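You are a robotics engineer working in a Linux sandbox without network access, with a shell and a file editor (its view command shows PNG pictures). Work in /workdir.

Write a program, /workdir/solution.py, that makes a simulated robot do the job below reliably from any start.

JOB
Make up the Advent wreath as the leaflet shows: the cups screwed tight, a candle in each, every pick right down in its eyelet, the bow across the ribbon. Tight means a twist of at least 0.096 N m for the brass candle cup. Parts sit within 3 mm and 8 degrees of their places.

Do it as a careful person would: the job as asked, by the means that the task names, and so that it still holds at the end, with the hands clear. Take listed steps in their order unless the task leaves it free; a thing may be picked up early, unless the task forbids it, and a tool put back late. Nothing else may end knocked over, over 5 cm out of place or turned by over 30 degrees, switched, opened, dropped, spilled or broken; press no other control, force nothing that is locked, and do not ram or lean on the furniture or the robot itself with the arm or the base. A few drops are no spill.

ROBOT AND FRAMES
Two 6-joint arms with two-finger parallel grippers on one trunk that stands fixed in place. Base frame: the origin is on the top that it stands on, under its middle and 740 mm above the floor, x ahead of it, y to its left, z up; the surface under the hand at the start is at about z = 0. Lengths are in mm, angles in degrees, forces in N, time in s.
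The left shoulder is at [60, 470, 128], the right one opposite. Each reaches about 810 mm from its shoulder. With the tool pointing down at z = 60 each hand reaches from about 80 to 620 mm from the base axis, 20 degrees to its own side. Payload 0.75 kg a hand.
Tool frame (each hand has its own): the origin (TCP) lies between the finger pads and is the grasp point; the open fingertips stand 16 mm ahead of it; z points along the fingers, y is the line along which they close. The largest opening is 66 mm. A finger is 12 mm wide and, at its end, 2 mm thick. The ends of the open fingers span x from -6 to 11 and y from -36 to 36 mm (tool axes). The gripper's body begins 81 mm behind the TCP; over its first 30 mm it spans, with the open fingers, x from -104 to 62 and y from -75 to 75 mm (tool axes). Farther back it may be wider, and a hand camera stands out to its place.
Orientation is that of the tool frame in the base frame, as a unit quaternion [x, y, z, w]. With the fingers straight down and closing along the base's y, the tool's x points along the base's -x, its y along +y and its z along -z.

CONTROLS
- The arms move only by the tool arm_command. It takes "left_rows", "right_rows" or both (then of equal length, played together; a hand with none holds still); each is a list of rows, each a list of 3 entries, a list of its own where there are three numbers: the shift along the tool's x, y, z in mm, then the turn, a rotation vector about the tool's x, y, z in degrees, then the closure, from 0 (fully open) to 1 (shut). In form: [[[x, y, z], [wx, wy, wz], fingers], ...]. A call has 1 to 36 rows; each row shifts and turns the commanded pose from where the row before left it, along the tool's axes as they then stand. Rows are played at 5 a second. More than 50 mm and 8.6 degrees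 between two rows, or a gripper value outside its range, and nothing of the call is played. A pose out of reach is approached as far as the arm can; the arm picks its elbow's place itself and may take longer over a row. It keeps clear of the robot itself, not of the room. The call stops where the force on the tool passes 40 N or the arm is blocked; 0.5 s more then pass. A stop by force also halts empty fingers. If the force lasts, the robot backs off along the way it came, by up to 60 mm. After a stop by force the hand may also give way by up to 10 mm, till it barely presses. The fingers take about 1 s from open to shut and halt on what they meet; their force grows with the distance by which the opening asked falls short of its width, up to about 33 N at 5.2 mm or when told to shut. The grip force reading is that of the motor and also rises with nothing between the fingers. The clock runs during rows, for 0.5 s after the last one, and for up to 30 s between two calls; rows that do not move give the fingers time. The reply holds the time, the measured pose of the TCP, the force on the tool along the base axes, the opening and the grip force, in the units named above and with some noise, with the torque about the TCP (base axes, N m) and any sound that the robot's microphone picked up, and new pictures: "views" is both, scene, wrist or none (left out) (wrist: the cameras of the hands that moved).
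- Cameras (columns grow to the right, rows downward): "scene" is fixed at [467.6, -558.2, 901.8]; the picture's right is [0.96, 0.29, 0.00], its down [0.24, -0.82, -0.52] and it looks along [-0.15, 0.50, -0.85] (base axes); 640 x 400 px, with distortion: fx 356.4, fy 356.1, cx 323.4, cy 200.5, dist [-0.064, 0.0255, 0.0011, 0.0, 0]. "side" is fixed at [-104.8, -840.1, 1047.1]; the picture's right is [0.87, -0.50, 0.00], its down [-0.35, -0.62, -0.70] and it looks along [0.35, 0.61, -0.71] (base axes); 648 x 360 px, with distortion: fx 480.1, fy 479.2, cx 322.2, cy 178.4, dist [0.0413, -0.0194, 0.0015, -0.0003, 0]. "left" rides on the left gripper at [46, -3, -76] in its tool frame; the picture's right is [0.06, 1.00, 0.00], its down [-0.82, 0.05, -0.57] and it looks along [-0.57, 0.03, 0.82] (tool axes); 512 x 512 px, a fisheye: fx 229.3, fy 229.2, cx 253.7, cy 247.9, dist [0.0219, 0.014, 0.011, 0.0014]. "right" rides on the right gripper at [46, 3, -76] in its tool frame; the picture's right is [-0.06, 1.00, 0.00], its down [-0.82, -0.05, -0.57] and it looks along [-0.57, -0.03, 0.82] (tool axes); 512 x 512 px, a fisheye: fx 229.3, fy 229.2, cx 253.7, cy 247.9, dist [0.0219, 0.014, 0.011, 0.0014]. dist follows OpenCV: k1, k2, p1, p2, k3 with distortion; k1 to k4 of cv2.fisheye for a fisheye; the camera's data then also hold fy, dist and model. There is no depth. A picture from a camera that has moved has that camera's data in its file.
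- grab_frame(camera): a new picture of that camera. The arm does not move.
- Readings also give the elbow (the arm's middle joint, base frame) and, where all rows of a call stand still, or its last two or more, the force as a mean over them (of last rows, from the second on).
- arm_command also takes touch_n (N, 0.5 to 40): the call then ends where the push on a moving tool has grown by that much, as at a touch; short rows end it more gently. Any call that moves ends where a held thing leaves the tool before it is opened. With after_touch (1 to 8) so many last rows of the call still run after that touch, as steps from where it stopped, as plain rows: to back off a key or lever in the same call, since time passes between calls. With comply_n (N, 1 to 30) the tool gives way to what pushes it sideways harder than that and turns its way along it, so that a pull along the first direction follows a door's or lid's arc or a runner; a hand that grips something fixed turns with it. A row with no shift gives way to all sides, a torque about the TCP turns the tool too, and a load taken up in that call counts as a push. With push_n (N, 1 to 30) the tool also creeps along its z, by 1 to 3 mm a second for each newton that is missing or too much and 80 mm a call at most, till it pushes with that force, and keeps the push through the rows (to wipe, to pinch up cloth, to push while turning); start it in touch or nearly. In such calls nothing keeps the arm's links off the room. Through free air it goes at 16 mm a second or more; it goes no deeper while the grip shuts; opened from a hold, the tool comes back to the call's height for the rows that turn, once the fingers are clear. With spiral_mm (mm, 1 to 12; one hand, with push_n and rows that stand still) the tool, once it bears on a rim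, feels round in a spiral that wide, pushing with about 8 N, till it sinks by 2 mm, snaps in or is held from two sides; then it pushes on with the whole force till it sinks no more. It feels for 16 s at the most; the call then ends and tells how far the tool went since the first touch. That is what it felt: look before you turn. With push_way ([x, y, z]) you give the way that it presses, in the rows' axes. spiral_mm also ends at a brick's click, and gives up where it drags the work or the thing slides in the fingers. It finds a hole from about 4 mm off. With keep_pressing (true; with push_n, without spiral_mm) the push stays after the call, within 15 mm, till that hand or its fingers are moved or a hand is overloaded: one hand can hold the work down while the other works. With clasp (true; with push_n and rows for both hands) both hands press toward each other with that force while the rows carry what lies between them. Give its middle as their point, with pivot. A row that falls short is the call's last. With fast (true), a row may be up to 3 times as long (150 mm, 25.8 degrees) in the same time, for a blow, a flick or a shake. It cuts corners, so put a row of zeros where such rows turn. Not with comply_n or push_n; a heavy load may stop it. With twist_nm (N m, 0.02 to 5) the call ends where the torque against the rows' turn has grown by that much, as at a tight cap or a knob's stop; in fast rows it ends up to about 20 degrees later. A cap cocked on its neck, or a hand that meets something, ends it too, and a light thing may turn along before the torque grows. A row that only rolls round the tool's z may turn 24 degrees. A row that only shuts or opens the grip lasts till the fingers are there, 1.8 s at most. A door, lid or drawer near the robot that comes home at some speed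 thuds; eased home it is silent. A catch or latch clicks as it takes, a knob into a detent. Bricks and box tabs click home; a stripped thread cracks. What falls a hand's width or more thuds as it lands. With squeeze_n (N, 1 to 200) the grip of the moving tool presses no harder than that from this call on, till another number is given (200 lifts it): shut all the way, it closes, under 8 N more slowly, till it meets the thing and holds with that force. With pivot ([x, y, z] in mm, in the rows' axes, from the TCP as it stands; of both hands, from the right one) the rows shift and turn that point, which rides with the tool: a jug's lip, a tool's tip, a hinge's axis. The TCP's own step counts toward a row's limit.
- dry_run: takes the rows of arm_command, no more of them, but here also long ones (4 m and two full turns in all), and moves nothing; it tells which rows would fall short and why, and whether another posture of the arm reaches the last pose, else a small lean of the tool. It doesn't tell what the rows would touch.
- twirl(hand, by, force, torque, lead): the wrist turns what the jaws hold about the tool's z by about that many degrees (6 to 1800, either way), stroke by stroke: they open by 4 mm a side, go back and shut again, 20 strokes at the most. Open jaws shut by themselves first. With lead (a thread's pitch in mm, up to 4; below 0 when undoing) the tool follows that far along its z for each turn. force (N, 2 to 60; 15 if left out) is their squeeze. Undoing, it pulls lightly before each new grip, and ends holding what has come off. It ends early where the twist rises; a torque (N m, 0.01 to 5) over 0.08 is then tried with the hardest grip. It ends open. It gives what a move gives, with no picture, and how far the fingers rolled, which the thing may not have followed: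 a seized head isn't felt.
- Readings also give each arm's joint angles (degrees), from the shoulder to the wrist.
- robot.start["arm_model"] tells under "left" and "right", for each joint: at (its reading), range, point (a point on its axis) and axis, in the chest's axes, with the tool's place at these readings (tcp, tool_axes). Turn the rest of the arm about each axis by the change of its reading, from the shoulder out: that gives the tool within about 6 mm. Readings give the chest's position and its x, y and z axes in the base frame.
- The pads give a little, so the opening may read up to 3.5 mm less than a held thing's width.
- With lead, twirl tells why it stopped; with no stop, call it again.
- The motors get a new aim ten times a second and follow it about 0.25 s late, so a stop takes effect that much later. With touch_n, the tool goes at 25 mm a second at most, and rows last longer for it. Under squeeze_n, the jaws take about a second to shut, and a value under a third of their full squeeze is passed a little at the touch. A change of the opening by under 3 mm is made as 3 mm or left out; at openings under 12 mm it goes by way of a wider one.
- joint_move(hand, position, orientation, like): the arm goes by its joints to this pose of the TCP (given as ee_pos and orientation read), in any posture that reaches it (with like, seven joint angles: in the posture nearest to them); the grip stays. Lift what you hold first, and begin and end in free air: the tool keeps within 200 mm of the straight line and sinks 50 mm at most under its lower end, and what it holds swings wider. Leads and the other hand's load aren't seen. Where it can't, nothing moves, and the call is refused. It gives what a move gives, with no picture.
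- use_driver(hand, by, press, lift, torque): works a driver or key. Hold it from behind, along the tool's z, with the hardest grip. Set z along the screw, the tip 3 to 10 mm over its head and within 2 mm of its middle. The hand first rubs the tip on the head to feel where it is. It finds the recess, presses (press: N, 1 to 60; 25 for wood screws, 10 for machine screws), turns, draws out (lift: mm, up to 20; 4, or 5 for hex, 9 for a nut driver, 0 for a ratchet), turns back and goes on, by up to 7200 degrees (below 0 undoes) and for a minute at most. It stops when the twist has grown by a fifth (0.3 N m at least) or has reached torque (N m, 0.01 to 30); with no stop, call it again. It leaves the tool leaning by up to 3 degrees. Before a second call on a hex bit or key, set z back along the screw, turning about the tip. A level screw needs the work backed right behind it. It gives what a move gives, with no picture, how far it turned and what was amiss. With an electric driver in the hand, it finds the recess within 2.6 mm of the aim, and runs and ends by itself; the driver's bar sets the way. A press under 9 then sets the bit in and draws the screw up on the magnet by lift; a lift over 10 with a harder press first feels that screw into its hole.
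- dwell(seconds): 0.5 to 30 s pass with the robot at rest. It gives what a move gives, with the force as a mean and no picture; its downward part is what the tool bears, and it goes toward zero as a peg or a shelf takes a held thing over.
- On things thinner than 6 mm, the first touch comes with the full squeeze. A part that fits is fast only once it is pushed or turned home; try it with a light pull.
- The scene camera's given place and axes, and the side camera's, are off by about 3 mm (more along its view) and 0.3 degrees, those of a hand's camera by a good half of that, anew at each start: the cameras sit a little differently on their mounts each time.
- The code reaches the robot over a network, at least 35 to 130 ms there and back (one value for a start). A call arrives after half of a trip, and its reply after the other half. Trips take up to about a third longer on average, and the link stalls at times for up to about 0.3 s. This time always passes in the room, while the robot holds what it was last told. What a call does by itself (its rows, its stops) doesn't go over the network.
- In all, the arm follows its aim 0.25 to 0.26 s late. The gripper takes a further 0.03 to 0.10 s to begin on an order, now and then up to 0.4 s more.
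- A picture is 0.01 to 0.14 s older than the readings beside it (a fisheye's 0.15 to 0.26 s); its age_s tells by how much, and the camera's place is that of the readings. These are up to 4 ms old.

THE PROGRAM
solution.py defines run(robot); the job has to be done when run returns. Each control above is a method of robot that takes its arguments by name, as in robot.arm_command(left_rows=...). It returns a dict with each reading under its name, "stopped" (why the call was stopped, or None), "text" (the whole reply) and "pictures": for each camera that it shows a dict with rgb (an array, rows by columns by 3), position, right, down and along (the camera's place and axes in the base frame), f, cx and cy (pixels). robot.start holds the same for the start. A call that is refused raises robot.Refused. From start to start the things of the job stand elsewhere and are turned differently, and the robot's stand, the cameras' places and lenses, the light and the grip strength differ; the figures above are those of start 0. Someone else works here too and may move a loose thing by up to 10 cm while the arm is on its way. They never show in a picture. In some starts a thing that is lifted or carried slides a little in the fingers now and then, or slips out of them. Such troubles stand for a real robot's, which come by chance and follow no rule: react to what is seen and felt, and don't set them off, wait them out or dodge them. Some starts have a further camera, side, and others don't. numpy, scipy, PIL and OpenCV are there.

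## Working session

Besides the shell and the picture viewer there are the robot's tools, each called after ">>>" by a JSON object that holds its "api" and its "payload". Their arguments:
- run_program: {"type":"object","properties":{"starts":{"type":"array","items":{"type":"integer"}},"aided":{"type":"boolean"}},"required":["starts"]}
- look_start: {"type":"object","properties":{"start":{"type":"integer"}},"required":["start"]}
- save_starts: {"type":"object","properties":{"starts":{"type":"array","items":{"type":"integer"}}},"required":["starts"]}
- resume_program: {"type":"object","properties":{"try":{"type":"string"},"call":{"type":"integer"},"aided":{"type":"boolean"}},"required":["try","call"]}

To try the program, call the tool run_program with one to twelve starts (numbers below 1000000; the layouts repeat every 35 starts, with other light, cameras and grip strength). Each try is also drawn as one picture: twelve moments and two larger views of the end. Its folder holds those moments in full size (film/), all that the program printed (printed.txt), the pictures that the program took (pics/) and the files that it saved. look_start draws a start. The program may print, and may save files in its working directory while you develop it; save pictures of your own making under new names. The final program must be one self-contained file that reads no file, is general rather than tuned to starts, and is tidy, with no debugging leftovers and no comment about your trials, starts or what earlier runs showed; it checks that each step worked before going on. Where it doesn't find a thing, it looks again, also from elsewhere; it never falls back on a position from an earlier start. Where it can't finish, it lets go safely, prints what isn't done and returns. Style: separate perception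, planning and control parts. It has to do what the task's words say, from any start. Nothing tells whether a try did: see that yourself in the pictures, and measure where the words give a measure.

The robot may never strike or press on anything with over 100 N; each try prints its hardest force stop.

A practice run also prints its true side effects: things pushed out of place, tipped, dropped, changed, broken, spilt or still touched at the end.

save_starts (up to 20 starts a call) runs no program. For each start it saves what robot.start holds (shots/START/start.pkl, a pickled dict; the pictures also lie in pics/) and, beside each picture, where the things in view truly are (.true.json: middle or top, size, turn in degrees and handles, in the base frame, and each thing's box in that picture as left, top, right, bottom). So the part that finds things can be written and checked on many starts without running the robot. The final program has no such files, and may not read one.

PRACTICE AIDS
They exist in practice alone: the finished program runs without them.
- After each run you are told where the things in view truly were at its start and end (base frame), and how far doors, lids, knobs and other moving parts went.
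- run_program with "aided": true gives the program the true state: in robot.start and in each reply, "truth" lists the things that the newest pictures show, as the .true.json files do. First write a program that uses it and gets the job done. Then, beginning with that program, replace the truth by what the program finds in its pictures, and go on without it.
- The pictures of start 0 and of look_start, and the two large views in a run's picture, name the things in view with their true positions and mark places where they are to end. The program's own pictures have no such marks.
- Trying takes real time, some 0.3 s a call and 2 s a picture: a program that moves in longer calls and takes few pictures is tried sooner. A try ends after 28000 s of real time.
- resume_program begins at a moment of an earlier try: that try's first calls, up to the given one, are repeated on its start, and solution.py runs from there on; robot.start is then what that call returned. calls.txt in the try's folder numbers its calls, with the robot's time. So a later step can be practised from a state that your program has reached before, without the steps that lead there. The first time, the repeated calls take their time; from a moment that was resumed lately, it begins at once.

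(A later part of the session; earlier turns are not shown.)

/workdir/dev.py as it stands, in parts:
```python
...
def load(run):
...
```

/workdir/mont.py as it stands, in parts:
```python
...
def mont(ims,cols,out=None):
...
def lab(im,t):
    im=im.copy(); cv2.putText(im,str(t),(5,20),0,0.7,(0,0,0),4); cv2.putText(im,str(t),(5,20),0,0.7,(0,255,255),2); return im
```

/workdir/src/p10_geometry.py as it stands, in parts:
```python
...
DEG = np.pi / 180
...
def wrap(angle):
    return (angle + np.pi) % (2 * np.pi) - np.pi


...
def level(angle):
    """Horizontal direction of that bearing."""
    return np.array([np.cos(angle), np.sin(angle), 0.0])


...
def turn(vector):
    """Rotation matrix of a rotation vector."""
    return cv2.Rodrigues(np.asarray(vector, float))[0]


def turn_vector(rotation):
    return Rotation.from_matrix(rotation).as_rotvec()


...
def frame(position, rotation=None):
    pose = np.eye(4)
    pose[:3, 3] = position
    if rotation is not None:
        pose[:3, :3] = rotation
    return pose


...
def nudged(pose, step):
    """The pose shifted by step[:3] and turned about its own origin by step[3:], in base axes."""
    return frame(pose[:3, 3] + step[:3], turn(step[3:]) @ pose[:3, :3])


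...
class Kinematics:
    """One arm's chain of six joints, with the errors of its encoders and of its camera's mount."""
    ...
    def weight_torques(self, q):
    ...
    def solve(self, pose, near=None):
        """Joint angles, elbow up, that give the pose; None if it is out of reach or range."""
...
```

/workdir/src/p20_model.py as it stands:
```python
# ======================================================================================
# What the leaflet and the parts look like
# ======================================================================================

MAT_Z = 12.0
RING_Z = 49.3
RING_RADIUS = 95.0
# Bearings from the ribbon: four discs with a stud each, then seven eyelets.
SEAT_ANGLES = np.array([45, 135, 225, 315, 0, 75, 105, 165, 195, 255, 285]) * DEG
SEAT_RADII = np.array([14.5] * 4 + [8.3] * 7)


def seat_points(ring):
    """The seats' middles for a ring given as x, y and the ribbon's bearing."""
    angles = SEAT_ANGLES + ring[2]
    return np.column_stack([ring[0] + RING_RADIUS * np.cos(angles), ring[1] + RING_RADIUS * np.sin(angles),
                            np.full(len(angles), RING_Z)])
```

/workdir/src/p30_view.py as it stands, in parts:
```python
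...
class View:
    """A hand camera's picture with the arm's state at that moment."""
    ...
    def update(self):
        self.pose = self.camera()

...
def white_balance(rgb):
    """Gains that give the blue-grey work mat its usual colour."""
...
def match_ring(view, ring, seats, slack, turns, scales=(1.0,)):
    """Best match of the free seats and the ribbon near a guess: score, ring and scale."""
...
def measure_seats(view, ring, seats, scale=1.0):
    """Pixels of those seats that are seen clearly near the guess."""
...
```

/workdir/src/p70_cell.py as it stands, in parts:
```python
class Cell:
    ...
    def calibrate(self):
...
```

```bash
cd /workdir; cat build.py devhooks.py dev.py lib.py e1.py tab.py mont.py
```

```text
import glob,sys
def source(): return ''.join(open(f).read() for f in sorted(glob.glob('/workdir/src/p*.py')))
if __name__=='__main__':
    s=source()
    if len(sys.argv)>1:   # experiment: library + dev hooks + experiment file
        s+='\n'+open('/workdir/devhooks.py').read()+'\n'+open(sys.argv[1]).read()
    open('/workdir/solution.py','w').write(s.rstrip()+'\n')
    compile(s,'solution.py','exec')
import sys,pickle,time; sys.path.insert(0,'/workdir')
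from dev import Rec
np.set_printoptions(precision=2,suppress=True,linewidth=200)
def log(*a):
    with open('dev.txt','a') as f: print(*a,file=f)
def down(p,yaw=0,pitch=0,roll=0):
    return frame(p,turn(UP*yaw*DEG)@turn(-Y*pitch*DEG)@np.diag([-1.,1,-1])@turn(UP*roll*DEG))
import numpy as np, os, pickle, time, cv2
from scipy.spatial.transform import Rotation as Rot
np.set_printoptions(precision=2,suppress=True,linewidth=160)
DOWN=np.diag([-1.,1.,-1.])
def R_of(yaw=0,pitch=0,roll=0):
    return (Rot.from_euler('z',yaw,degrees=True)*Rot.from_euler('y',-pitch,degrees=True)).as_matrix()@DOWN@Rot.from_euler('z',roll,degrees=True).as_matrix()
class Rec:
    """records every call"""
    def __init__(s,robot):
        s._r=robot; s.start=robot.start; s.Refused=robot.Refused; s.n=0; s._save('start',{},robot.start); s.last=robot.start
    def _save(s,name,kw,d):
        e=dict(d)
        if d.get('pictures'):
            e['pictures']={k:{**v,'rgb':cv2.imencode('.png',v['rgb'])[1]} for k,v in d['pictures'].items()}
        with open('log.pkl','ab') as f: pickle.dump((s.n,name,kw,e),f)
    def __getattr__(s,name):
        def f(**kw):
            d=getattr(s._r,name)(**kw); s.n+=1; s._save(name,kw,d)
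            if 'left_ee_pos' in d: s.last=d
            return d
        return f
def load(run):
    import glob
    p=glob.glob(f'/workdir/runs/{run}*/log.pkl')[0]; out=[]
    with open(p,'rb') as f:
        while True:
            try: n,name,kw,e=pickle.load(f)
            except EOFError: break
            for k,v in (e.get('pictures') or {}).items(): v['rgb']=cv2.imdecode(v['rgb'],1)
            out.append((n,name,kw,e))
    return out
class Arm:
    def __init__(s,robot,h): s.r=robot; s.h=h; s.g=0
    def pose(s):
        d=s.r.last; return np.array(d[s.h+'_ee_pos'],float),Rot.from_quat(d[s.h+'_orientation']).as_matrix()
    def rows(s,rows,**kw):
        return s.r.arm_command(**{s.h+'_rows':rows},**kw)
    def show(s,tag=''):
        d=s.r.last; h=s.h
        print(s.r.n,tag,h,d['time_s'],d[h+'_ee_pos'],'F',d[h+'_force'],'T',d[h+'_ft_torque'],'op',d[h+'_opening'],d[h+'_grasp_force'],d['stopped'])
    def rel(s,dp,g=None,n=1,hold=1,**kw):
        if g is not None: s.g=g
        p0,R0=s.pose()
        return s.rows([[list(R0.T@np.array(dp,float)/n),[0,0,0],s.g]]*n+[[[0,0,0],[0,0,0],s.g]]*hold,**kw)
    def move(s,p,R,g=None,step=25,hold=1,quiet=False,**kw):
        if g is not None: s.g=g
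        g=s.g
        p0,R0=s.pose(); p=np.array(p,float)
        rv=Rot.from_matrix(R0.T@R).as_rotvec(degrees=True)
        n=int(max(1,np.ceil(np.linalg.norm(p-p0)/step),np.ceil(np.linalg.norm(rv)/7)))
        rows=[]
        for i in range(n):
            Ri=R0@Rot.from_rotvec(rv*i/n,degrees=True).as_matrix()
            rows.append([list(Ri.T@(p-p0)/n),list(rv/n),g])
        rows+=[[[0,0,0],[0,0,0],g]]*hold
        d=s.rows(rows,**kw)
        p1,R1=s.pose()
        if not quiet: print(s.r.n,s.h,'err',(p1-p).round(1),Rot.from_matrix(R.T@R1).as_rotvec(degrees=True).round(1),d['stopped'],d[s.h+'_force'],d['time_s'])
        return d
import glob
for _f in sorted(glob.glob('/workdir/src/p*.py')): exec(compile(open(_f).read(),_f,'exec'))
from dev import load
from mont import mont,lab
import pickle,json,sys,time
def run(robot):
    r=Rec(robot); c=Cell(r); t0=time.time(); c.calibrate(); log('cal time',time.time()-t0,r.last['time_s'])
    pickle.dump((c.ring,c.left.kin.errors,c.right.kin.errors),open('cal.pkl','wb'))
    L,R=c.left,c.right
    rng=np.random.default_rng(1)
    for i in range(8):
        g=down([rng.uniform(280,400),rng.uniform(-330,-60),rng.uniform(120,160)],rng.uniform(20,60),rng.choice([0,30]),rng.uniform(-40,40))
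        R.follow(R.arc(R.kin.solve(g))); e=[difference(g,R.pose)]
        for k in range(2): R.follow(R.line(g)); e.append(difference(g,R.pose))
        g2=shifted(g,[0,0,-15]); R.follow(R.line(g2,4)); e.append(difference(g2,R.pose))
        g2=shifted(g2,rng.uniform(-2,2,3)); R.follow(R.line(g2,4)); e.append(difference(g2,R.pose))
        log('acc',*[x[:3].round(1) for x in e],'rot',[round(norm(x[3:])/DEG,1) for x in e],R.lead[:,1]/DEG)
    # contact
    R.grip(0,5); log('closed',R.opening)
    for pitch,spot in ((0,c.ring[:2]),(35,(240,-150))):
        g=down([*spot,100],50,pitch); R.follow(R.arc(R.kin.solve(g)))
        g=down([*spot,12+16*np.cos(pitch*DEG)+8],50,pitch); R.follow(R.line(g,15)); R.settle(g)
        for k in list(range(2,50,4)):
            R.follow([R.kin.solve(shifted(g,[0,0,-k]))],free=False,rest=3)
            log('press',r.n,k,R.pose[:3,3],R.force,R.reply['right_ft_torque'],(R.aim-R.reading-R.lead[:,0])/DEG)
            if norm(R.force)>25: break
        R.follow([R.kin.solve(g)],free=False,rest=2)
        R.follow(R.line(shifted(g,[0,0,80])))
    # pictures of the right gripper
    R.grip(66,5)
    R.follow(R.arc(R.kin.solve(down([300,-60,130],60,0,0))))
    L.follow(L.arc(L.kin.solve(down([250,110,130],-70,55,0))),rest=2); c.view(L)
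    R.follow(R.arc(R.kin.solve(down([300,-60,130],60,0,-70))),rest=2); c.view(L)
    R.grip(20,5); c.view(L); c.view(R)
    R.grip(0,5); c.view(R); R.grip(40,5); c.view(R)
    R.follow(R.arc(R.kin.solve(down([300,-60,130],60,0,130))),rest=2); c.view(L)
import json,glob,pickle
for s in range(35):
    th={}
    for f in sorted(glob.glob(f'shots/{s}/pics/*.true.json')):
        for t in json.load(open(f))['things']:
            th[(t['name'],tuple(t['centre']))]=t
    d=pickle.load(open(f'shots/{s}/start.pkl','rb'))
    print('START',s,list(d['pictures']), d['pictures']['scene']['position'], d['pictures']['scene']['rgb'].shape, d['left_ee_pos'], d['right_ee_pos'])
    names=sorted(set(k[0] for k in th))
    for n in names:
        print('  ',n, ' | '.join('%d %d %d y%d%s'%(*t['centre'],t['yaw'],(' T%d'%t['tilt'] if t['tilt'] else '')) for k,t in th.items() if k[0]==n))
import sys,cv2,numpy as np
def mont(ims,cols,out=None):
    h=max(i.shape[0] for i in ims); w=max(i.shape[1] for i in ims)
    rows=(len(ims)+cols-1)//cols
    M=np.zeros((rows*h,cols*w,3),np.uint8)
    for k,i in enumerate(ims):
        if i.ndim==2: i=cv2.cvtColor(i,cv2.COLOR_GRAY2BGR)
        M[(k//cols)*h:(k//cols)*h+i.shape[0],(k%cols)*w:(k%cols)*w+i.shape[1]]=i
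    if out: cv2.imwrite(out,M)
    return M
def lab(im,t):
    im=im.copy(); cv2.putText(im,str(t),(5,20),0,0.7,(0,0,0),4); cv2.putText(im,str(t),(5,20),0,0.7,(0,255,255),2); return im
```

```bash
cd /workdir; ls runs/004_start0 runs/004_start0/pics v | head -100; cat shots/0/pics/000_scene.true.json | head -c 2500
```

```text
runs/004_start0:
calls.txt
film
film.png
pics
printed.txt
solution.py

runs/004_start0/pics:
000_left.json
000_left.png
000_right.json
000_right.png
000_scene.json
000_scene.png
000_side.json
000_side.png
002_scene.json
002_scene.png
005_right.json
005_right.png
006_right.json
006_right.png
008_right.json
008_right.png
009_right.json
009_right.png
010_right.json
010_right.png
012_right.json
012_right.png
015_right.json
015_right.png
016_right.json
016_right.png
019_right.json
019_right.png
020_right.json
020_right.png
023_right.json
023_right.png
024_right.json
024_right.png
026_left.json
026_left.png
027_left.json
027_left.png
028_left.json
028_left.png
028_scene.json
028_scene.png

v:
a.png
b.png
{"time_s": 0.0, "things": [{"name": "fir ring", "centre": [376.0, -64.0, 32.0], "size": [260.0, 256.0, 40.0], "yaw": -94.0, "tilt": 0, "foot_top_z": [12.0, 52.0], "box": [295, 172, 388, 255]}, {"name": "advent candle", "centre": [470.0, 110.0, 63.0], "size": [22.0, 22.0, 101.0], "yaw": -94.0, "tilt": 0, "foot_top_z": [12.0, 113.0], "box": [384, 151, 395, 173]}, {"name": "advent candle", "centre": [474.0, 170.0, 63.0], "size": [22.0, 22.0, 101.0], "yaw": -94.0, "tilt": 0, "foot_top_z": [12.0, 113.0], "box": [389, 135, 400, 157]}, {"name": "advent candle", "centre": [478.0, 230.0, 63.0], "size": [22.0, 22.0, 101.0], "yaw": -94.0, "tilt": 0, "foot_top_z": [12.0, 113.0], "box": [394, 123, 404, 143]}, {"name": "advent candle", "centre": [481.0, 290.0, 63.0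], "size": [22.0, 22.0, 101.0], "yaw": -94.0, "tilt": 0, "foot_top_z": [12.0, 113.0], "box": [399, 109, 409, 130]}, {"name": "red bauble pick", "centre": [453.0, -272.0, 38.0], "size": [30.0, 30.0, 51.0], "yaw": -33.0, "tilt": 0, "foot_top_z": [12.0, 63.0], "box": [345, 278, 356, 290]}, {"name": "pine cone pick", "centre": [423.0, -338.0, 45.0], "size": [30.0, 30.0, 61.0], "yaw": -94.0, "tilt": 0, "foot_top_z": [14.0, 75.0], "box": [325, 299, 338, 312]}, {"name": "gold bauble pick", "centre": [418.0, -418.0, 40.0], "size": [30.0, 30.0, 51.0], "yaw": -94.0, "tilt": 0, "foot_top_z": [14.0, 65.0], "box": [313, 331, 327, 345]}, {"name": "gold bauble pick", "centre": [338.0, -252.0, 40.0], "size": [30.0, 30.0, 51.0], "yaw": -94.0, "tilt": 0, "foot_top_z": [14.0, 65.0], "box": [303, 257, 315, 269]}, {"name": "red bauble pick", "centre": [333.0, -332.0, 40.0], "size": [30.0, 30.0, 51.0], "yaw": -94.0, "tilt": 0, "foot_top_z": [14.0, 65.0], "box": [290, 286, 303, 299]}, {"name": "pine cone pick", "centre": [299.0, -398.0, 43.0], "size": [30.0, 30.0, 61.0], "yaw": -85.0, "tilt": 0, "foot_top_z": [12.0, 73.0], "box": [268, 309, 280, 322]}, {"name": "stiff bow pick", "centre": [164.0, -303.0, 18.0], "size": [68.0, 26.0, 36.0], "yaw": 3.0, "tilt": 0, "foot_top_z": [0.0, 36.0], "box": [225, 258, 253, 274]}, {"name": "brass candle cup", "centre": [377.0, 136.0, 28.0], "size": [42.0, 42.0, 32.0], "yaw": -94.0, "tilt": 0, "foot_top_z": [12.0, 44.0], "box": [356, 150, 366, 157]}, {"name": "brass candle cup", "centre": [408.0, 198.0, 28.0], "size": [42.0, 42.0, 32.0], "yaw": -17.0, "tilt": 0, "foot_top_z": [12.0, 44.0], "box": [367, 137, 379, 150]}, {"name": "brass candle cup", "centre": [306.0, 149.0, 28.0], "size": [42.0, 42.
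```

View /workdir/start0/pics/000_scene.png

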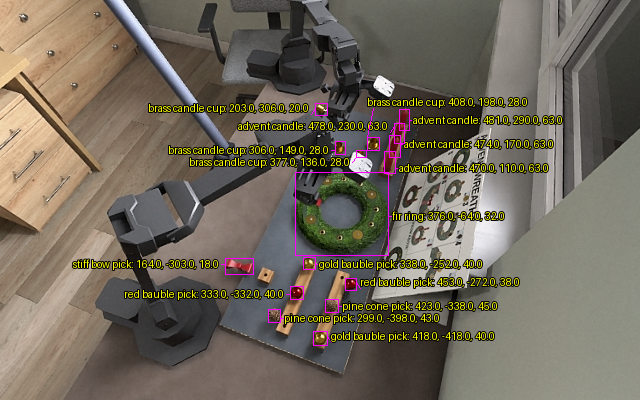

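```bash
cd /workdir; python -c "
from mont import *
import glob
fs=sorted(glob.glob('runs/004_start0/pics/0*_right.png')+glob.glob('runs/004_start0/pics/0*_left.png'))
fs=[f for f in fs if '000' not in f]
print(fs)
mont([lab(cv2.imread(f),f[-13:-4]) for f in fs[:6]],3,'v/a.png')
mont([lab(cv2.imread(f),f[-13:-4]) for f in fs[6:15]],3,'v/b.png')
"
```

```text
['runs/004_start0/pics/005_right.png', 'runs/004_start0/pics/006_right.png', 'runs/004_start0/pics/008_right.png', 'runs/004_start0/pics/009_right.png', 'runs/004_start0/pics/010_right.png', 'runs/004_start0/pics/012_right.png', 'runs/004_start0/pics/015_right.png', 'runs/004_start0/pics/016_right.png', 'runs/004_start0/pics/019_right.png', 'runs/004_start0/pics/020_right.png', 'runs/004_start0/pics/023_right.png', 'runs/004_start0/pics/024_right.png', 'runs/004_start0/pics/026_left.png', 'runs/004_start0/pics/027_left.png', 'runs/004_start0/pics/028_left.png']
```

View /workdir/v/a.png

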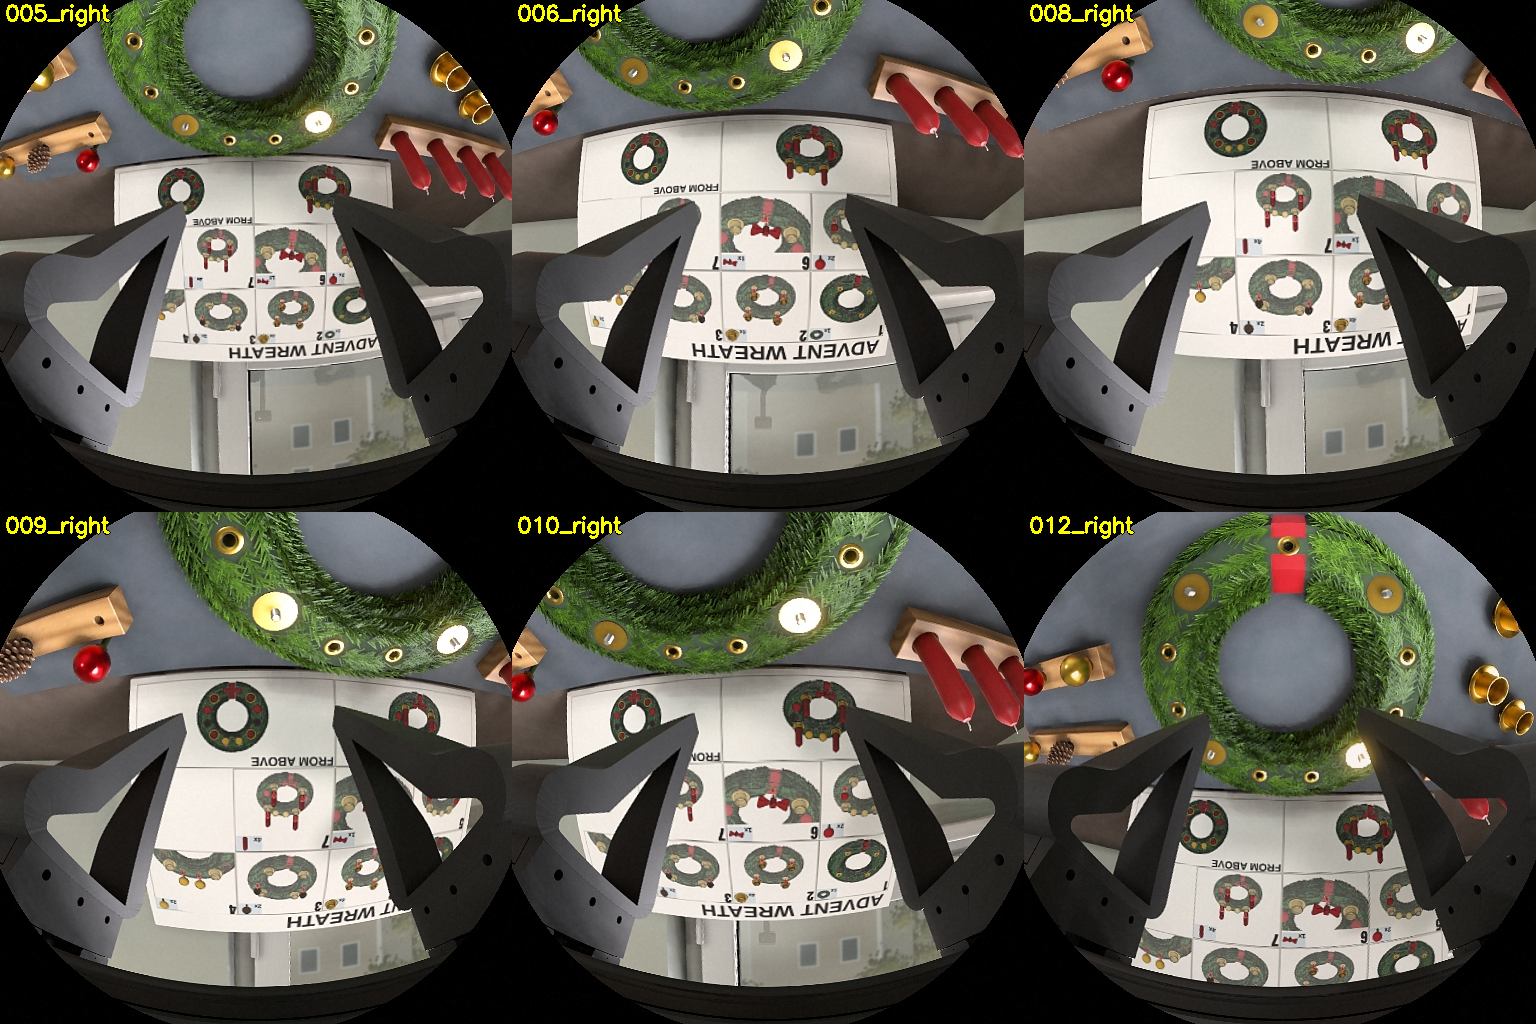

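View /workdir/v/b.png

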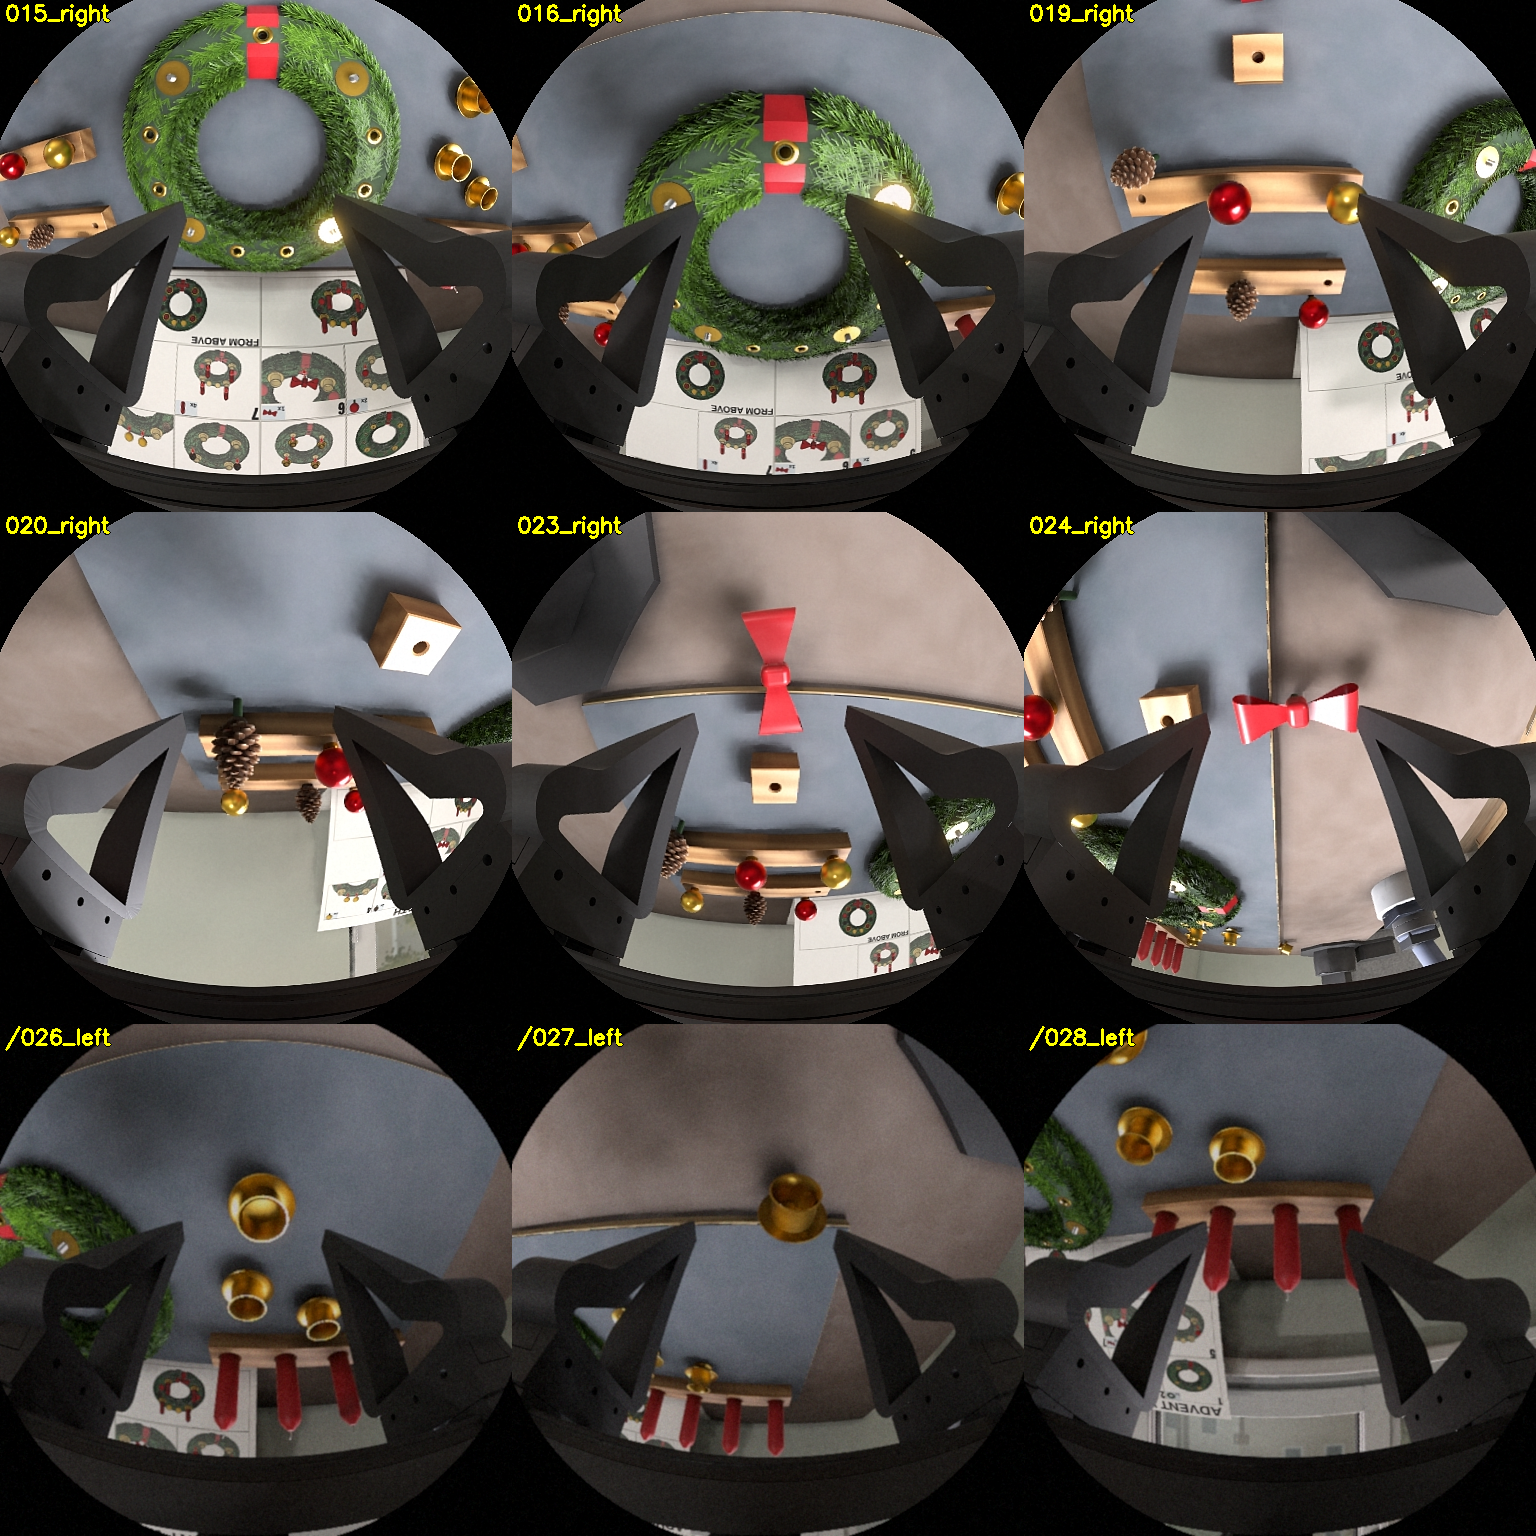

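```bash
cd /workdir; cat t2.py | head -40; cat t3.py; cat runs/006_start0/dev.txt | cut -c1-220
```

```text
from lib import *
for s in range(35):
    st=pickle.load(open(f'shots/{s}/start.pkl','rb')); t0=time.time()
    tr=[t for t in json.load(open(f'shots/{s}/pics/000_right.true.json'))['things'] if t['name']=='fir ring'][0]
    V=[]
    for h in ('left','right'):
        K=Kinematics(st,h); pic=st['pictures'][h]
        V.append(View(K,pic,np.radians(st[h+'_joint angles'])[K.JOINTS],66,white_balance(pic['rgb'])))
    m=find_ring_middle(V); out=''
    for v in V:
        m1=find_ring_middle([v])
        if m1 is None: out+=' none'; continue
        sc,ring,scale=match_ring(v,np.r_[m1,0],range(11),24,np.arange(0,360,2)*DEG,np.arange(.88,1.13,.04))
        f=measure_seats(v,ring,range(11),scale)
        out+=' | %.1f %s %4.0f %.2f n%d'%(sc,(ring[:2]-tr['centre'][:2]).round(),wrap(ring[2]-(tr['yaw']-90)*DEG)/DEG,scale,len(f))
    print(s,(m-tr['centre'][:2]).round(),out,'%.1f'%(time.time()-t0))
from lib import *
import lib
np.set_printoptions(precision=2,suppress=True,linewidth=200)
# leads
for run in ['005_start0','005_start12','005_start5','006_start0','006_start1']:
    L=load(run); st=L[0][3]; h='right'; K=Kinematics(st,h); T=K.tool.copy(); qc=K.home.copy(); rows=[]; qprev=K.home.copy(); head=np.zeros(6); play=qc.copy()
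    dl=np.array([.3,.55,.48,.15,.1,.25])*DEG
    for n,name,kw,d in L[1:]:
        if h+'_rows' not in kw: continue
        if run.startswith('006') and n>70: break
        p0=play.copy(); run_=np.zeros(6)
        for t,w,g in kw[h+'_rows']:
            T=T@frame(t,turn(np.array(w)*DEG)); q_=K.solve(T,qc)
            if q_ is not None: qc=q_
            new=np.clip(play,qc-dl,qc+dl); hh=np.where(new!=play,np.sign(new-play),head); run_=np.where(hh==head,run_,0)+abs(new-play); head=hh; play=new
        q=np.radians(d[h+'_joint angles'])[K.JOINTS]
        rows.append((qc-q,head.copy(),run_,K.weight_torques(q),q,K.jacobian(q)))
    print(run,len(rows))
    for j in range(6):
        R=[r for r in rows if r[2][j]>0.5*DEG]
        y=np.array([r[0][j] for r in R])/DEG; s=np.array([r[1][j] for r in R]); tq=np.array([r[3][j] for r in R]); tq0=tq-tq.mean(); q=np.array([r[4][j] for r in R])
        out=''
        for nm,A in (('b,d',[s*0+1,s]),('+sag',[s*0+1,s,tq0]),('+ld',[s*0+1,s,tq0,s*(abs(tq)-abs(tq).mean())]),('q',[s*0+1,s,q-q.mean()])):
            A=np.array(A).T; x=np.linalg.lstsq(A,y,rcond=1e-4)[0]; out+=' | %s %s %.2f'%(nm,x,np.std(y-A@x))
        print('  j',j,len(R),out)
right True 8 [370.37 -65.4 ] 176.72567657483512 [ 0.58 -0.05 -0.26  0.16  1.17  0.97]
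right True 8 [370.89 -65.41] 176.31644166715594 [ 0.07  0.14  0.54 -0.42 -0.46  0.43]
right True 6 [371.56 -64.28] 176.11179310746337 [-0.09  0.33 -0.68  0.51  0.3  -0.34]
right True 8 [371.24 -64.9 ] 176.37583977534675 [-0.26 -0.17  0.35 -0.13 -0.    0.05]
right True 7 [370.81 -65.18] 176.35304314729646 [-0.17  0.23 -0.08  0.06  0.04 -0.13]
right True 6 [370.14 -65.55] 176.27315802633308 [ 0.   -0.5   0.48  0.31 -0.51  0.1 ]
left True 7 [372.03 -66.54] 175.95784198826442 [ 0.38 -0.43  2.3  -0.69 -1.68 -0.15]
left True 7 [374.52 -68.29] 175.58211706655746 [ 0.15  1.77 -1.57 -0.49  0.46  0.06]
left True 6 [374.79 -68.43] 175.5351104827262 [-0.07 -0.33  1.16  0.34 -0.6  -0.61]
left True 7 [375.35 -68.98] 175.46674065802551 [ 0.02  1.05 -2.74 -0.37  1.03  0.15]
left True 8 [375.56 -68.95] 175.41898110861013 [-0.25  0.32  0.28  0.11 -0.08 -0.32]
left True 8 [375.74 -68.99] 175.3814273032432 [ 0.2   0.07 -1.45 -0.46  0.39  0.68]
misfit 0.33945618972745095 [375.74 -68.99   3.06] [ 1.9  -0.27  0.03 -2.53 -3.42 -4.63 -0.01  0.04  0.19  0.1   1.22  0.84 -3.34] [-0.64 -0.55  0.12 -0.42  1.56  0.77 -0.   -0.04 -0.21 -0.34 -0.71 -2.19  1.52]
cal time 54.54041600227356 53.2
acc [-2.3  4.7 -4.1] [ 0.3  3.7 -4. ] [ 0.3  0.4 -4.1] [ 0.5 -1.1 -0. ] [-1.6 -2.8  1. ] rot [0.6, 0.5, 0.1, 0.1, 0.5] [0.14 0.6  0.38 0.08 0.07 0.34]
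acc [ 3.1 -3.3  2.1] [-0.9 -0.5  2. ] [-1.1 -1.1 -1.1] [-0.3  0.9 -2.5] [ 0.3  0.6 -0.8] rot [0.5, 0.5, 0.4, 0.3, 0.4] [0.31 0.73 0.49 0.12 0.03 0.39]
acc [2.3 0.9 2.8] [-0.9 -0.1  0.2] [ 0.5 -0.3 -0.9] [-2.3  0.3 -2.8] [-0.5  0.2 -0.4] rot [0.7, 0.3, 0.4, 0.2, 0.2] [0.27 0.73 0.55 0.23 0.03 0.27]
acc [-0.5 -0.1 -0.3] [-0.9  1.1 -0.3] [ 0.8 -0.1  0.7] [-0.5 -1.9 -1.4] [1.  0.2 1.2] rot [0.3, 0.4, 0.3, 0.6, 0.5] [0.27 0.64 0.55 0.17 0.08 0.28]
acc [0.5 2.1 1.7] [-0.1  0.1 -0.9] [-0.1 -0.5 -0.8] [-0.1 -1.4  1.1] [ 0.  -1.1 -0.8] rot [0.4, 0.1, 0.2, 0.3, 0.2] [0.25 0.68 0.5  0.09 0.16 0.18]
acc [ 0.   1.3 -0.5] [-0.9  0.3 -0.4] [-1.   0.2  0.7] [ 0.3  0.6 -1.6] [ 0.4 -0.6  0. ] rot [0.3, 0.3, 0.2, 0.1, 0.1] [0.35 0.66 0.6  0.14 0.24 0.33]
acc [-1.6 -1.4  2.3] [-0.4  1.8  0.9] [-0.2  0.7 -0.5] [1.  0.8 1.2] [-0.5  1.4 -0.3] rot [0.7, 0.5, 0.2, 0.3, 0.4] [0.3  0.46 0.39 0.15 0.04 0.19]
acc [ 0.8 -0.4  0.7] [-0.5  0.1 -0.3] [-0.9 -0.1 -0.8] [-0.1  0.7  0.5] [-0.1  0.6 -0.9] rot [0.4, 0.2, 0.3, 0.1, 0.2] [0.35 0.46 0.39 0.08 0.04 0.26]
closed 0.0
press 74 2 [374.8  -69.33  32.38] [-2.57 -2.55  1.31] [0.05, -0.04, -0.02] [-0.38  0.31 -0.31  0.24  0.18 -0.54]
press 75 6 [375.11 -68.93  32.37] [-1.04 -1.18 10.17] [-0.11, 0.05, 0.0] [-0.39  0.58  0.34  0.24 -0.6  -0.44]
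press 76 10 [375.11 -69.03  32.27] [-2.82 -3.35 12.15] [-0.13, 0.07, -0.04] [-0.38  0.87  0.61  0.24 -1.17 -0.44]
press 77 14 [375.78 -68.3   32.3 ] [-3.06 -3.13 16.2 ] [-0.31, 0.23, 0.01] [-0.37  1.31  0.62  0.24 -1.14 -0.44]
press 78 18 [375.74 -68.35  32.44] [-4.46 -5.56 19.7 ] [-0.34, 0.27, -0.05] [-0.33  1.69  0.78  0.14 -1.61 -0.34]
press 79 22 [375.6  -68.52  32.2 ] [-5.72 -7.28 23.4 ] [-0.44, 0.31, 0.04] [-0.28  2.13  0.75  0.11 -1.87 -0.31]
press 85 2 [ 240.69 -149.85   33.25] [-2.49 -4.42  8.45] [-0.09, 0.0, 0.0] [ 0.34  1.09 -0.24  0.78  0.   -0.62]
press 86 6 [ 241.08 -148.63   33.39] [-4.1  -6.89 14.26] [-0.12, 0.01, -0.05] [ 0.33  1.7   0.26 -1.42 -0.2   1.55]
press 87 10 [ 241.76 -147.55   32.89] [-4.67 -8.28 16.44] [-0.15, -0.02, -0.03] [ 0.31  2.19  0.35 -1.84 -0.31  2.15]
press 88 14 [ 242.93 -145.18   33.16] [-5.15 -8.98 19.2 ] [-0.16, 0.02, -0.05] [ 0.28  2.66  0.44  0.44 -0.13 -0.16]
press 89 18 [ 243.44 -144.31   32.92] [ -6.16 -10.96  23.53] [-0.1, 0.05, -0.02] [ 0.26  3.24  0.54 -1.3  -0.37  1.55]
```

```bash
cd /workdir; cat > t4.py <<'E'
from lib import *
import lib
np.set_printoptions(precision=2,suppress=True,linewidth=200)
def replay(run):
    L=load(run); st=L[0][3]; last=st; V=[]
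    K={h:Kinematics(st,h) for h in('left','right')}; bal={h:white_balance(st['pictures'][h]['rgb']) for h in K}
    for n,name,kw,d in L:
        if 'left_ee_pos' in d: last=d
        for h,p in (d.get('pictures') or {}).items():
            if h in K: V.append((n,h,View(K[h],p,np.radians(last[h+'_joint angles'])[Kinematics.JOINTS],last[h+'_opening'],bal[h])))
    return st,K,V
if __name__=='__main__':
  for run in ['005_start0','005_start12','005_start5','006_start0','006_start1']:
    st,K,V=replay(run); tr=[t for t in st['truth'] if t['name']=='fir ring'][0]
    a=(tr['yaw']-90)*DEG; true=np.array(tr['centre'][:2])-2*level(a)[:2]
    lib.RING_Z=45; ring=np.r_[true,a]; S=[]
    for n,h,v in V[:30]:
        v.update()
        score,r,scale=match_ring(v,ring,range(11),54,np.arange(-12,13,2)*DEG,np.arange(.85,1.16,.03))
        f=measure_seats(v,r,range(11),scale) if score>1.8 else {}
        if len(f)>=3:
            S.append((v,f)); ring,_=calibrate(S,ring); S[-1]=(v,measure_seats(v,ring,range(11)) or f)
    for z in (41,45,49):
        lib.RING_Z=z
        for k in range(2): ring,m=calibrate(S,ring)
        cost=m*m/1.44*2*sum(len(f) for _,f in S)+sum(((k.errors/k.ERROR_SPREAD)**2).sum() for k in K.values())
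        print(run,len(S),z,'%.3f %.1f'%(m,cost),ring[:2]-true,wrap(ring[2]-a)/DEG,*[np.r_[k.errors[:10]/DEG] for k in K.values()])
E
time python t4.py
```

```text
005_start0 29 41 0.555 123.1 [-4.8  -0.77] 0.06194914771271291 [ 2.69 -0.43  0.74 -3.06 -4.57 -3.01 -0.09  0.24  0.27  0.92] [-0.09  0.42  0.23 -0.57  1.09  0.71 -0.03 -0.12  0.12  0.43]
005_start0 29 45 0.549 119.0 [-4.97 -0.86] 0.05121013027345643 [ 2.69 -0.75  0.63 -3.08 -4.41 -3.05 -0.09  0.24  0.26  0.89] [-0.1   0.04  0.31 -0.56  1.33  0.69 -0.01 -0.17 -0.06  0.19]
005_start0 29 49 0.563 124.2 [-5.12 -0.84] 0.04486158222613892 [ 2.68 -1.12  0.57 -3.1  -4.27 -3.1  -0.08  0.24  0.25  0.86] [-0.09 -0.32  0.4  -0.56  1.57  0.67  0.01 -0.24 -0.24 -0.  ]
005_start12 28 41 0.371 43.2 [-4.31 -0.56] -0.0750704694247241 [-1.03 -0.09 -0.14  2.55  1.42 -3.    0.    0.   -0.09 -0.11] [ 0.36  0.39  0.21 -1.32 -0.27 -4.49 -0.03  0.02  0.01  0.12]
005_start12 28 45 0.370 42.3 [-4.46 -0.56] -0.10862965402124225 [-1.05 -0.36 -0.31  2.55  1.61 -3.06  0.    0.01 -0.1  -0.13] [ 0.36 -0.02  0.21 -1.32 -0.04 -4.49 -0.01 -0.01 -0.13 -0.05]
005_start12 28 49 0.398 48.9 [-4.61 -0.52] -0.1407909258507256 [-1.07 -0.64 -0.46  2.55  1.8  -3.12  0.01  0.02 -0.09 -0.15] [ 0.36 -0.42  0.21 -1.32  0.18 -4.49  0.01 -0.04 -0.27 -0.22]
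005_start5 24 41 0.394 34.3 [-5.58  1.42] 0.07605878744631382 [ 0.27 -0.06  0.6  -0.33 -0.58  1.58 -0.01 -0.04  0.04  0.04] [-0.75 -0.03  0.14  2.6   0.32  1.19 -0.01 -0.02  0.17  0.18]
005_start5 24 45 0.380 31.6 [-5.54  1.25] 0.08519500153572687 [ 0.27 -0.29  0.39 -0.35 -0.38  1.52 -0.01 -0.03  0.02  0.03] [-0.77 -0.45  0.07  2.61  0.48  1.16  0.01 -0.01  0.08  0.05]
005_start5 24 49 0.391 34.1 [-5.51  1.08] 0.09569919891693772 [ 0.28 -0.55  0.2  -0.37 -0.2   1.47 -0.01 -0.03  0.    0.05] [-0.79 -0.87 -0.    2.61  0.64  1.12  0.03 -0.   -0.   -0.09]
006_start0 17 41 0.376 36.5 [-1.39 -4.57] -0.4936042275676914 [ 1.82  0.56  0.1  -2.52 -3.7  -4.52 -0.04  0.06  0.28  0.39] [-0.62  0.25  0.01 -0.5   1.14  0.69 -0.01 -0.01  0.06  0.02]
006_start0 17 45 0.357 32.9 [-1.86 -4.6 ] -0.5044659767926319 [ 1.85  0.12  0.1  -2.53 -3.55 -4.53 -0.03  0.05  0.16  0.31] [-0.59 -0.22  0.09 -0.5   1.31  0.71  0.   -0.02 -0.04 -0.1 ]
006_start0 17 49 0.378 35.2 [-2.32 -4.63] -0.5128874257078649 [ 1.88 -0.3   0.1  -2.53 -3.41 -4.53 -0.01  0.04  0.04  0.23] [-0.55 -0.69  0.16 -0.5   1.47  0.73  0.01 -0.03 -0.14 -0.21]
006_start1 21 41 0.444 51.9 [10.51 -7.62] -0.11539364540677628 [-1.19 -0.19  0.39  3.98 -2.92  1.68  0.01 -0.07  0.1  -0.11] [-2.14 -0.86  0.66  3.48 -1.19 -1.87  0.06  0.02  0.42 -0.34]
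006_start1 21 45 0.432 52.3 [ 9.85 -7.78] -0.0725352829140223 [-1.15 -0.76  0.54  4.03 -2.85  1.76  0.03 -0.08  0.06 -0.13] [-2.09 -1.43  0.77  3.49 -1.06 -1.85  0.08  0.02  0.32 -0.52]
006_start1 21 49 0.450 60.2 [ 9.06 -7.93] -0.03080243743892536 [-1.1  -1.34  0.72  4.08 -2.77  1.84  0.05 -0.1   0.04 -0.15] [-2.03 -2.01  0.87  3.5  -0.93 -1.83  0.1   0.02  0.2  -0.71]
real	1m2.582s
user	1m17.734s
sys	0m0.971s
```

```bash
cd /workdir; sed -i 's/^RING_Z = 49.3/RING_Z = 45.0/' src/p20_model.py; cat > t5.py <<'E'
from lib import *
np.set_printoptions(precision=2,suppress=True,linewidth=200)
for s in range(0,35,3):
    st=pickle.load(open(f'shots/{s}/start.pkl','rb'))
    out=''
    for h in('left','right'):
        K=Kinematics(st,h); tq=K.weight_torques(K.home)
        out+=' | %s %s %s'%(K.tool[:3,3],turn_vector(K.tool[:3,:3]@np.diag([-1.,1,-1]))/DEG,tq[1:5])
    print(s,out)
def data(run,h):
    L=load(run); st=L[0][3]; K=Kinematics(st,h); calls=[]; M=np.eye(4)
    for n,name,kw,d in L[1:]:
        if h+'_rows' not in kw: continue
        if run.startswith('006') and n>70: break
        Ms=[]
        for t,w,g in kw[h+'_rows']:
            M=M@frame(t,turn(np.array(w)*DEG)); Ms.append(M)
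        q=np.radians(d[h+'_joint angles'])[K.JOINTS]
        calls.append((Ms,q,K.weight_torques(q)))
    return K,calls
for run in ['005_start0','005_start12','005_start5','006_start0','006_start1']:
    K,calls=data(run,'right')
    dl=np.array([.3,.55,.48,.15,.1,.25])*DEG
    def heads(T0,sag):
        qc=K.home.copy(); play=qc.copy(); head=np.zeros(6); H=[];U=[]
        for Ms,q,tq in calls:
            run_=np.zeros(6)
            for M in Ms:
                q_=K.solve(T0@M,qc)
                if q_ is not None: qc=q_
                e=qc+sag*DEG*K.weight_torques(qc)
                new=np.clip(play,e-dl,e+dl); hh=np.where(new!=play,np.sign(new-play),head); run_=np.where(hh==head,run_,0)+abs(new-play); head=hh; play=new
            H.append(head.copy()); U.append(run_>0.5*DEG)
        return np.array(H),np.array(U)
    Q=np.array([c[1] for c in calls]); TQ=np.array([c[2] for c in calls])
    x=np.r_[np.zeros(6),0,.2,.25,1,1,0,dl/DEG,np.zeros(6)]
    for it in range(2):
        H,U=heads(nudged(K.tool,x[:6]*[1,1,1,DEG,DEG,DEG]),x[6:12])
        def res(x):
            T0=nudged(K.tool,x[:6]*[1,1,1,DEG,DEG,DEG]); R=[]
            for (Ms,q,tq),h,u in zip(calls,H,U):
                qc=K.solve(T0@Ms[-1],q)
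                R.append(np.zeros(6) if qc is None else ((qc-q)/DEG+x[6:12]*tq-h*(x[12:18]+x[18:24]*abs(tq)))*u)
            return np.r_[np.ravel(R),x[6:12]*.01,x[18:24]*.05]
        f=least_squares(res,x,loss='soft_l1',f_scale=.1); x=f.x
    R=f.fun[:-12].reshape(-1,6); T0=nudged(K.tool,x[:6]*[1,1,1,DEG,DEG,DEG])
    print(run,'T0',x[:6],T0[:3,3],turn_vector(T0[:3,:3]@np.diag([-1.,1,-1]))/DEG,'\n  sag',x[6:12],'d',x[12:18],'e',x[18:24],'rms',np.sqrt((R**2).sum(0)/U.sum(0)),U.sum(0))
E
time python t5.py
```

```text
0  | [336.4 104.7 228.5] [ 1.01  0.84 -0.48] [6.27 3.25 0.09 0.05] | [ 321.5 -142.9  229.3] [-0.96  0.82  0.36] [5.53 3.28 0.09 0.05]
3  | [306.1 177.  252.3] [ 0.99  0.83 -0.27] [4.89 3.28 0.08 0.06] | [ 330.2 -120.7  228.9] [-1.01  0.8   0.35] [5.96 3.27 0.09 0.05]
6  | [313.7 163.8 261.2] [ 0.97  0.76 -0.17] [5.17 3.26 0.08 0.06] | [ 323.7 -137.6  229. ] [-1.04  0.86  0.48] [5.64 3.28 0.09 0.05]
9  | [336.2 108.  261.4] [ 0.99  0.74 -0.34] [6.27 3.18 0.08 0.05] | [ 321.2 -143.   229. ] [-1.05  0.95  0.39] [5.54 3.28 0.08 0.05]
12  | [341.7  90.1 256.8] [ 1.15  0.85 -0.28] [6.62 3.14 0.08 0.05] | [ 362.3 -206.8  230. ] [-0.68  0.94  0.32] [5.21 3.3  0.07 0.07]
15  | [294.9 195.7 286.8] [ 0.9   0.79 -0.14] [4.53 3.23 0.08 0.06] | [280.4 -60.3 262. ] [-1.2   0.73  0.6 ] [6.47 3.13 0.09 0.04]
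18  | [267.2 110.6 282.7] [ 1.06  0.63 -0.29] [5.52 3.17 0.09 0.04] | [ 324.6 -135.1  228.7] [-1.09  0.9   0.47] [5.69 3.28 0.09 0.05]
21  | [293.2 198.5 265.4] [ 0.92  0.79 -0.2 ] [4.44 3.27 0.08 0.06] | [338.9 -92.7 229.1] [-0.98  0.72  0.5 ] [6.47 3.24 0.09 0.05]
24  | [322.4 143.9 229.4] [ 1.    0.86 -0.36] [5.53 3.28 0.08 0.05] | [341.  -84.1 228.6] [-1.07  0.74  0.41] [6.63 3.23 0.09 0.05]
27  | [315.8 157.3 230.7] [ 1.05  0.85 -0.38] [5.27 3.29 0.08 0.05] | [ 334.6 -106.8  229.2] [-0.98  0.87  0.5 ] [6.22 3.26 0.08 0.05]
30  | [326.8 133.  229.4] [ 1.03  0.79 -0.38] [5.74 3.28 0.09 0.05] | [ 319.9 -146.2  229.2] [-1.03  0.93  0.34] [5.48 3.28 0.08 0.05]
33  | [287.1 208.5 302.4] [ 0.85  0.7  -0.09] [4.28 3.2  0.08 0.06] | [347.3 -50.6 229. ] [-1.08  0.81  0.62] [7.28 3.1  0.08 0.05]
005_start0 T0 [ 0.31  0.    5.21  0.64 -0.47 -0.08] [ 321.81 -142.9   234.51] [-0.31  0.35  0.28] 
  sag [-0.    0.12  0.13  0.89  0.75  1.07] d [ 0.31 -0.25  1.03  0.38  0.15  0.34] e [ 0.    0.15 -0.16 -1.55 -0.78 -0.04] rms [0.11 0.18 0.3  0.16 0.25 0.23] [25 27 28 19 27 26]
005_start12 T0 [-0.14 -0.3   6.94  0.68 -0.74  0.01] [ 362.16 -207.1   236.94] [-0.    0.2   0.33] 
  sag [ 0.    0.17  0.12  0.46 -0.38  0.56] d [0.29 0.17 7.49 0.44 0.15 0.35] e [-0.    0.08 -2.17 -1.85  0.05 -0.02] rms [0.1  0.14 0.28 0.22 0.22 0.25] [26 27 28 19 27 25]
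005_start5 T0 [-1.57 -2.65  8.96  1.17 -0.44 -0.05] [280.53 -56.65 285.06] [-0.02  0.23  0.51] 
  sag [ 0.    0.17  0.09 -0.15  0.44 -3.2 ] d [ 0.27  0.47 -1.64  0.29  0.13  0.42] e [-0.    0.03  0.64 -0.71 -0.06 -0.05] rms [0.13 0.15 0.17 0.27 0.19 0.3 ] [26 27 28 19 28 26]
006_start0 T0 [ 0.12  0.36 10.39  1.3  -0.94  0.07] [ 321.62 -142.54  239.69] [ 0.34 -0.13  0.44] 
  sag [0.   0.21 0.2  1.36 0.38 0.88] d [0.28 0.19 1.97 0.18 0.08 0.43] e [ 0.    0.08 -0.5  -0.25  0.46 -0.24] rms [0.2  0.2  0.26 0.16 0.17 0.21] [14 26 28 12 26 19]
006_start1 T0 [-1.15 -1.1  10.34  1.48 -1.07  0.14] [ 329.75 -122.    265.04] [ 0.36 -0.24  0.5 ] 
  sag [0.   0.23 0.11 0.38 5.28 5.1 ] d [ 0.34  0.25 -2.77  0.15  0.49  0.31] e [-0.    0.07  1.04  0.75 -4.86 -1.51] rms [0.13 0.22 0.35 0.2  0.24 0.29] [12 27 28 10 26 19]
real	0m24.398s
user	0m30.426s
sys	0m0.116s
```

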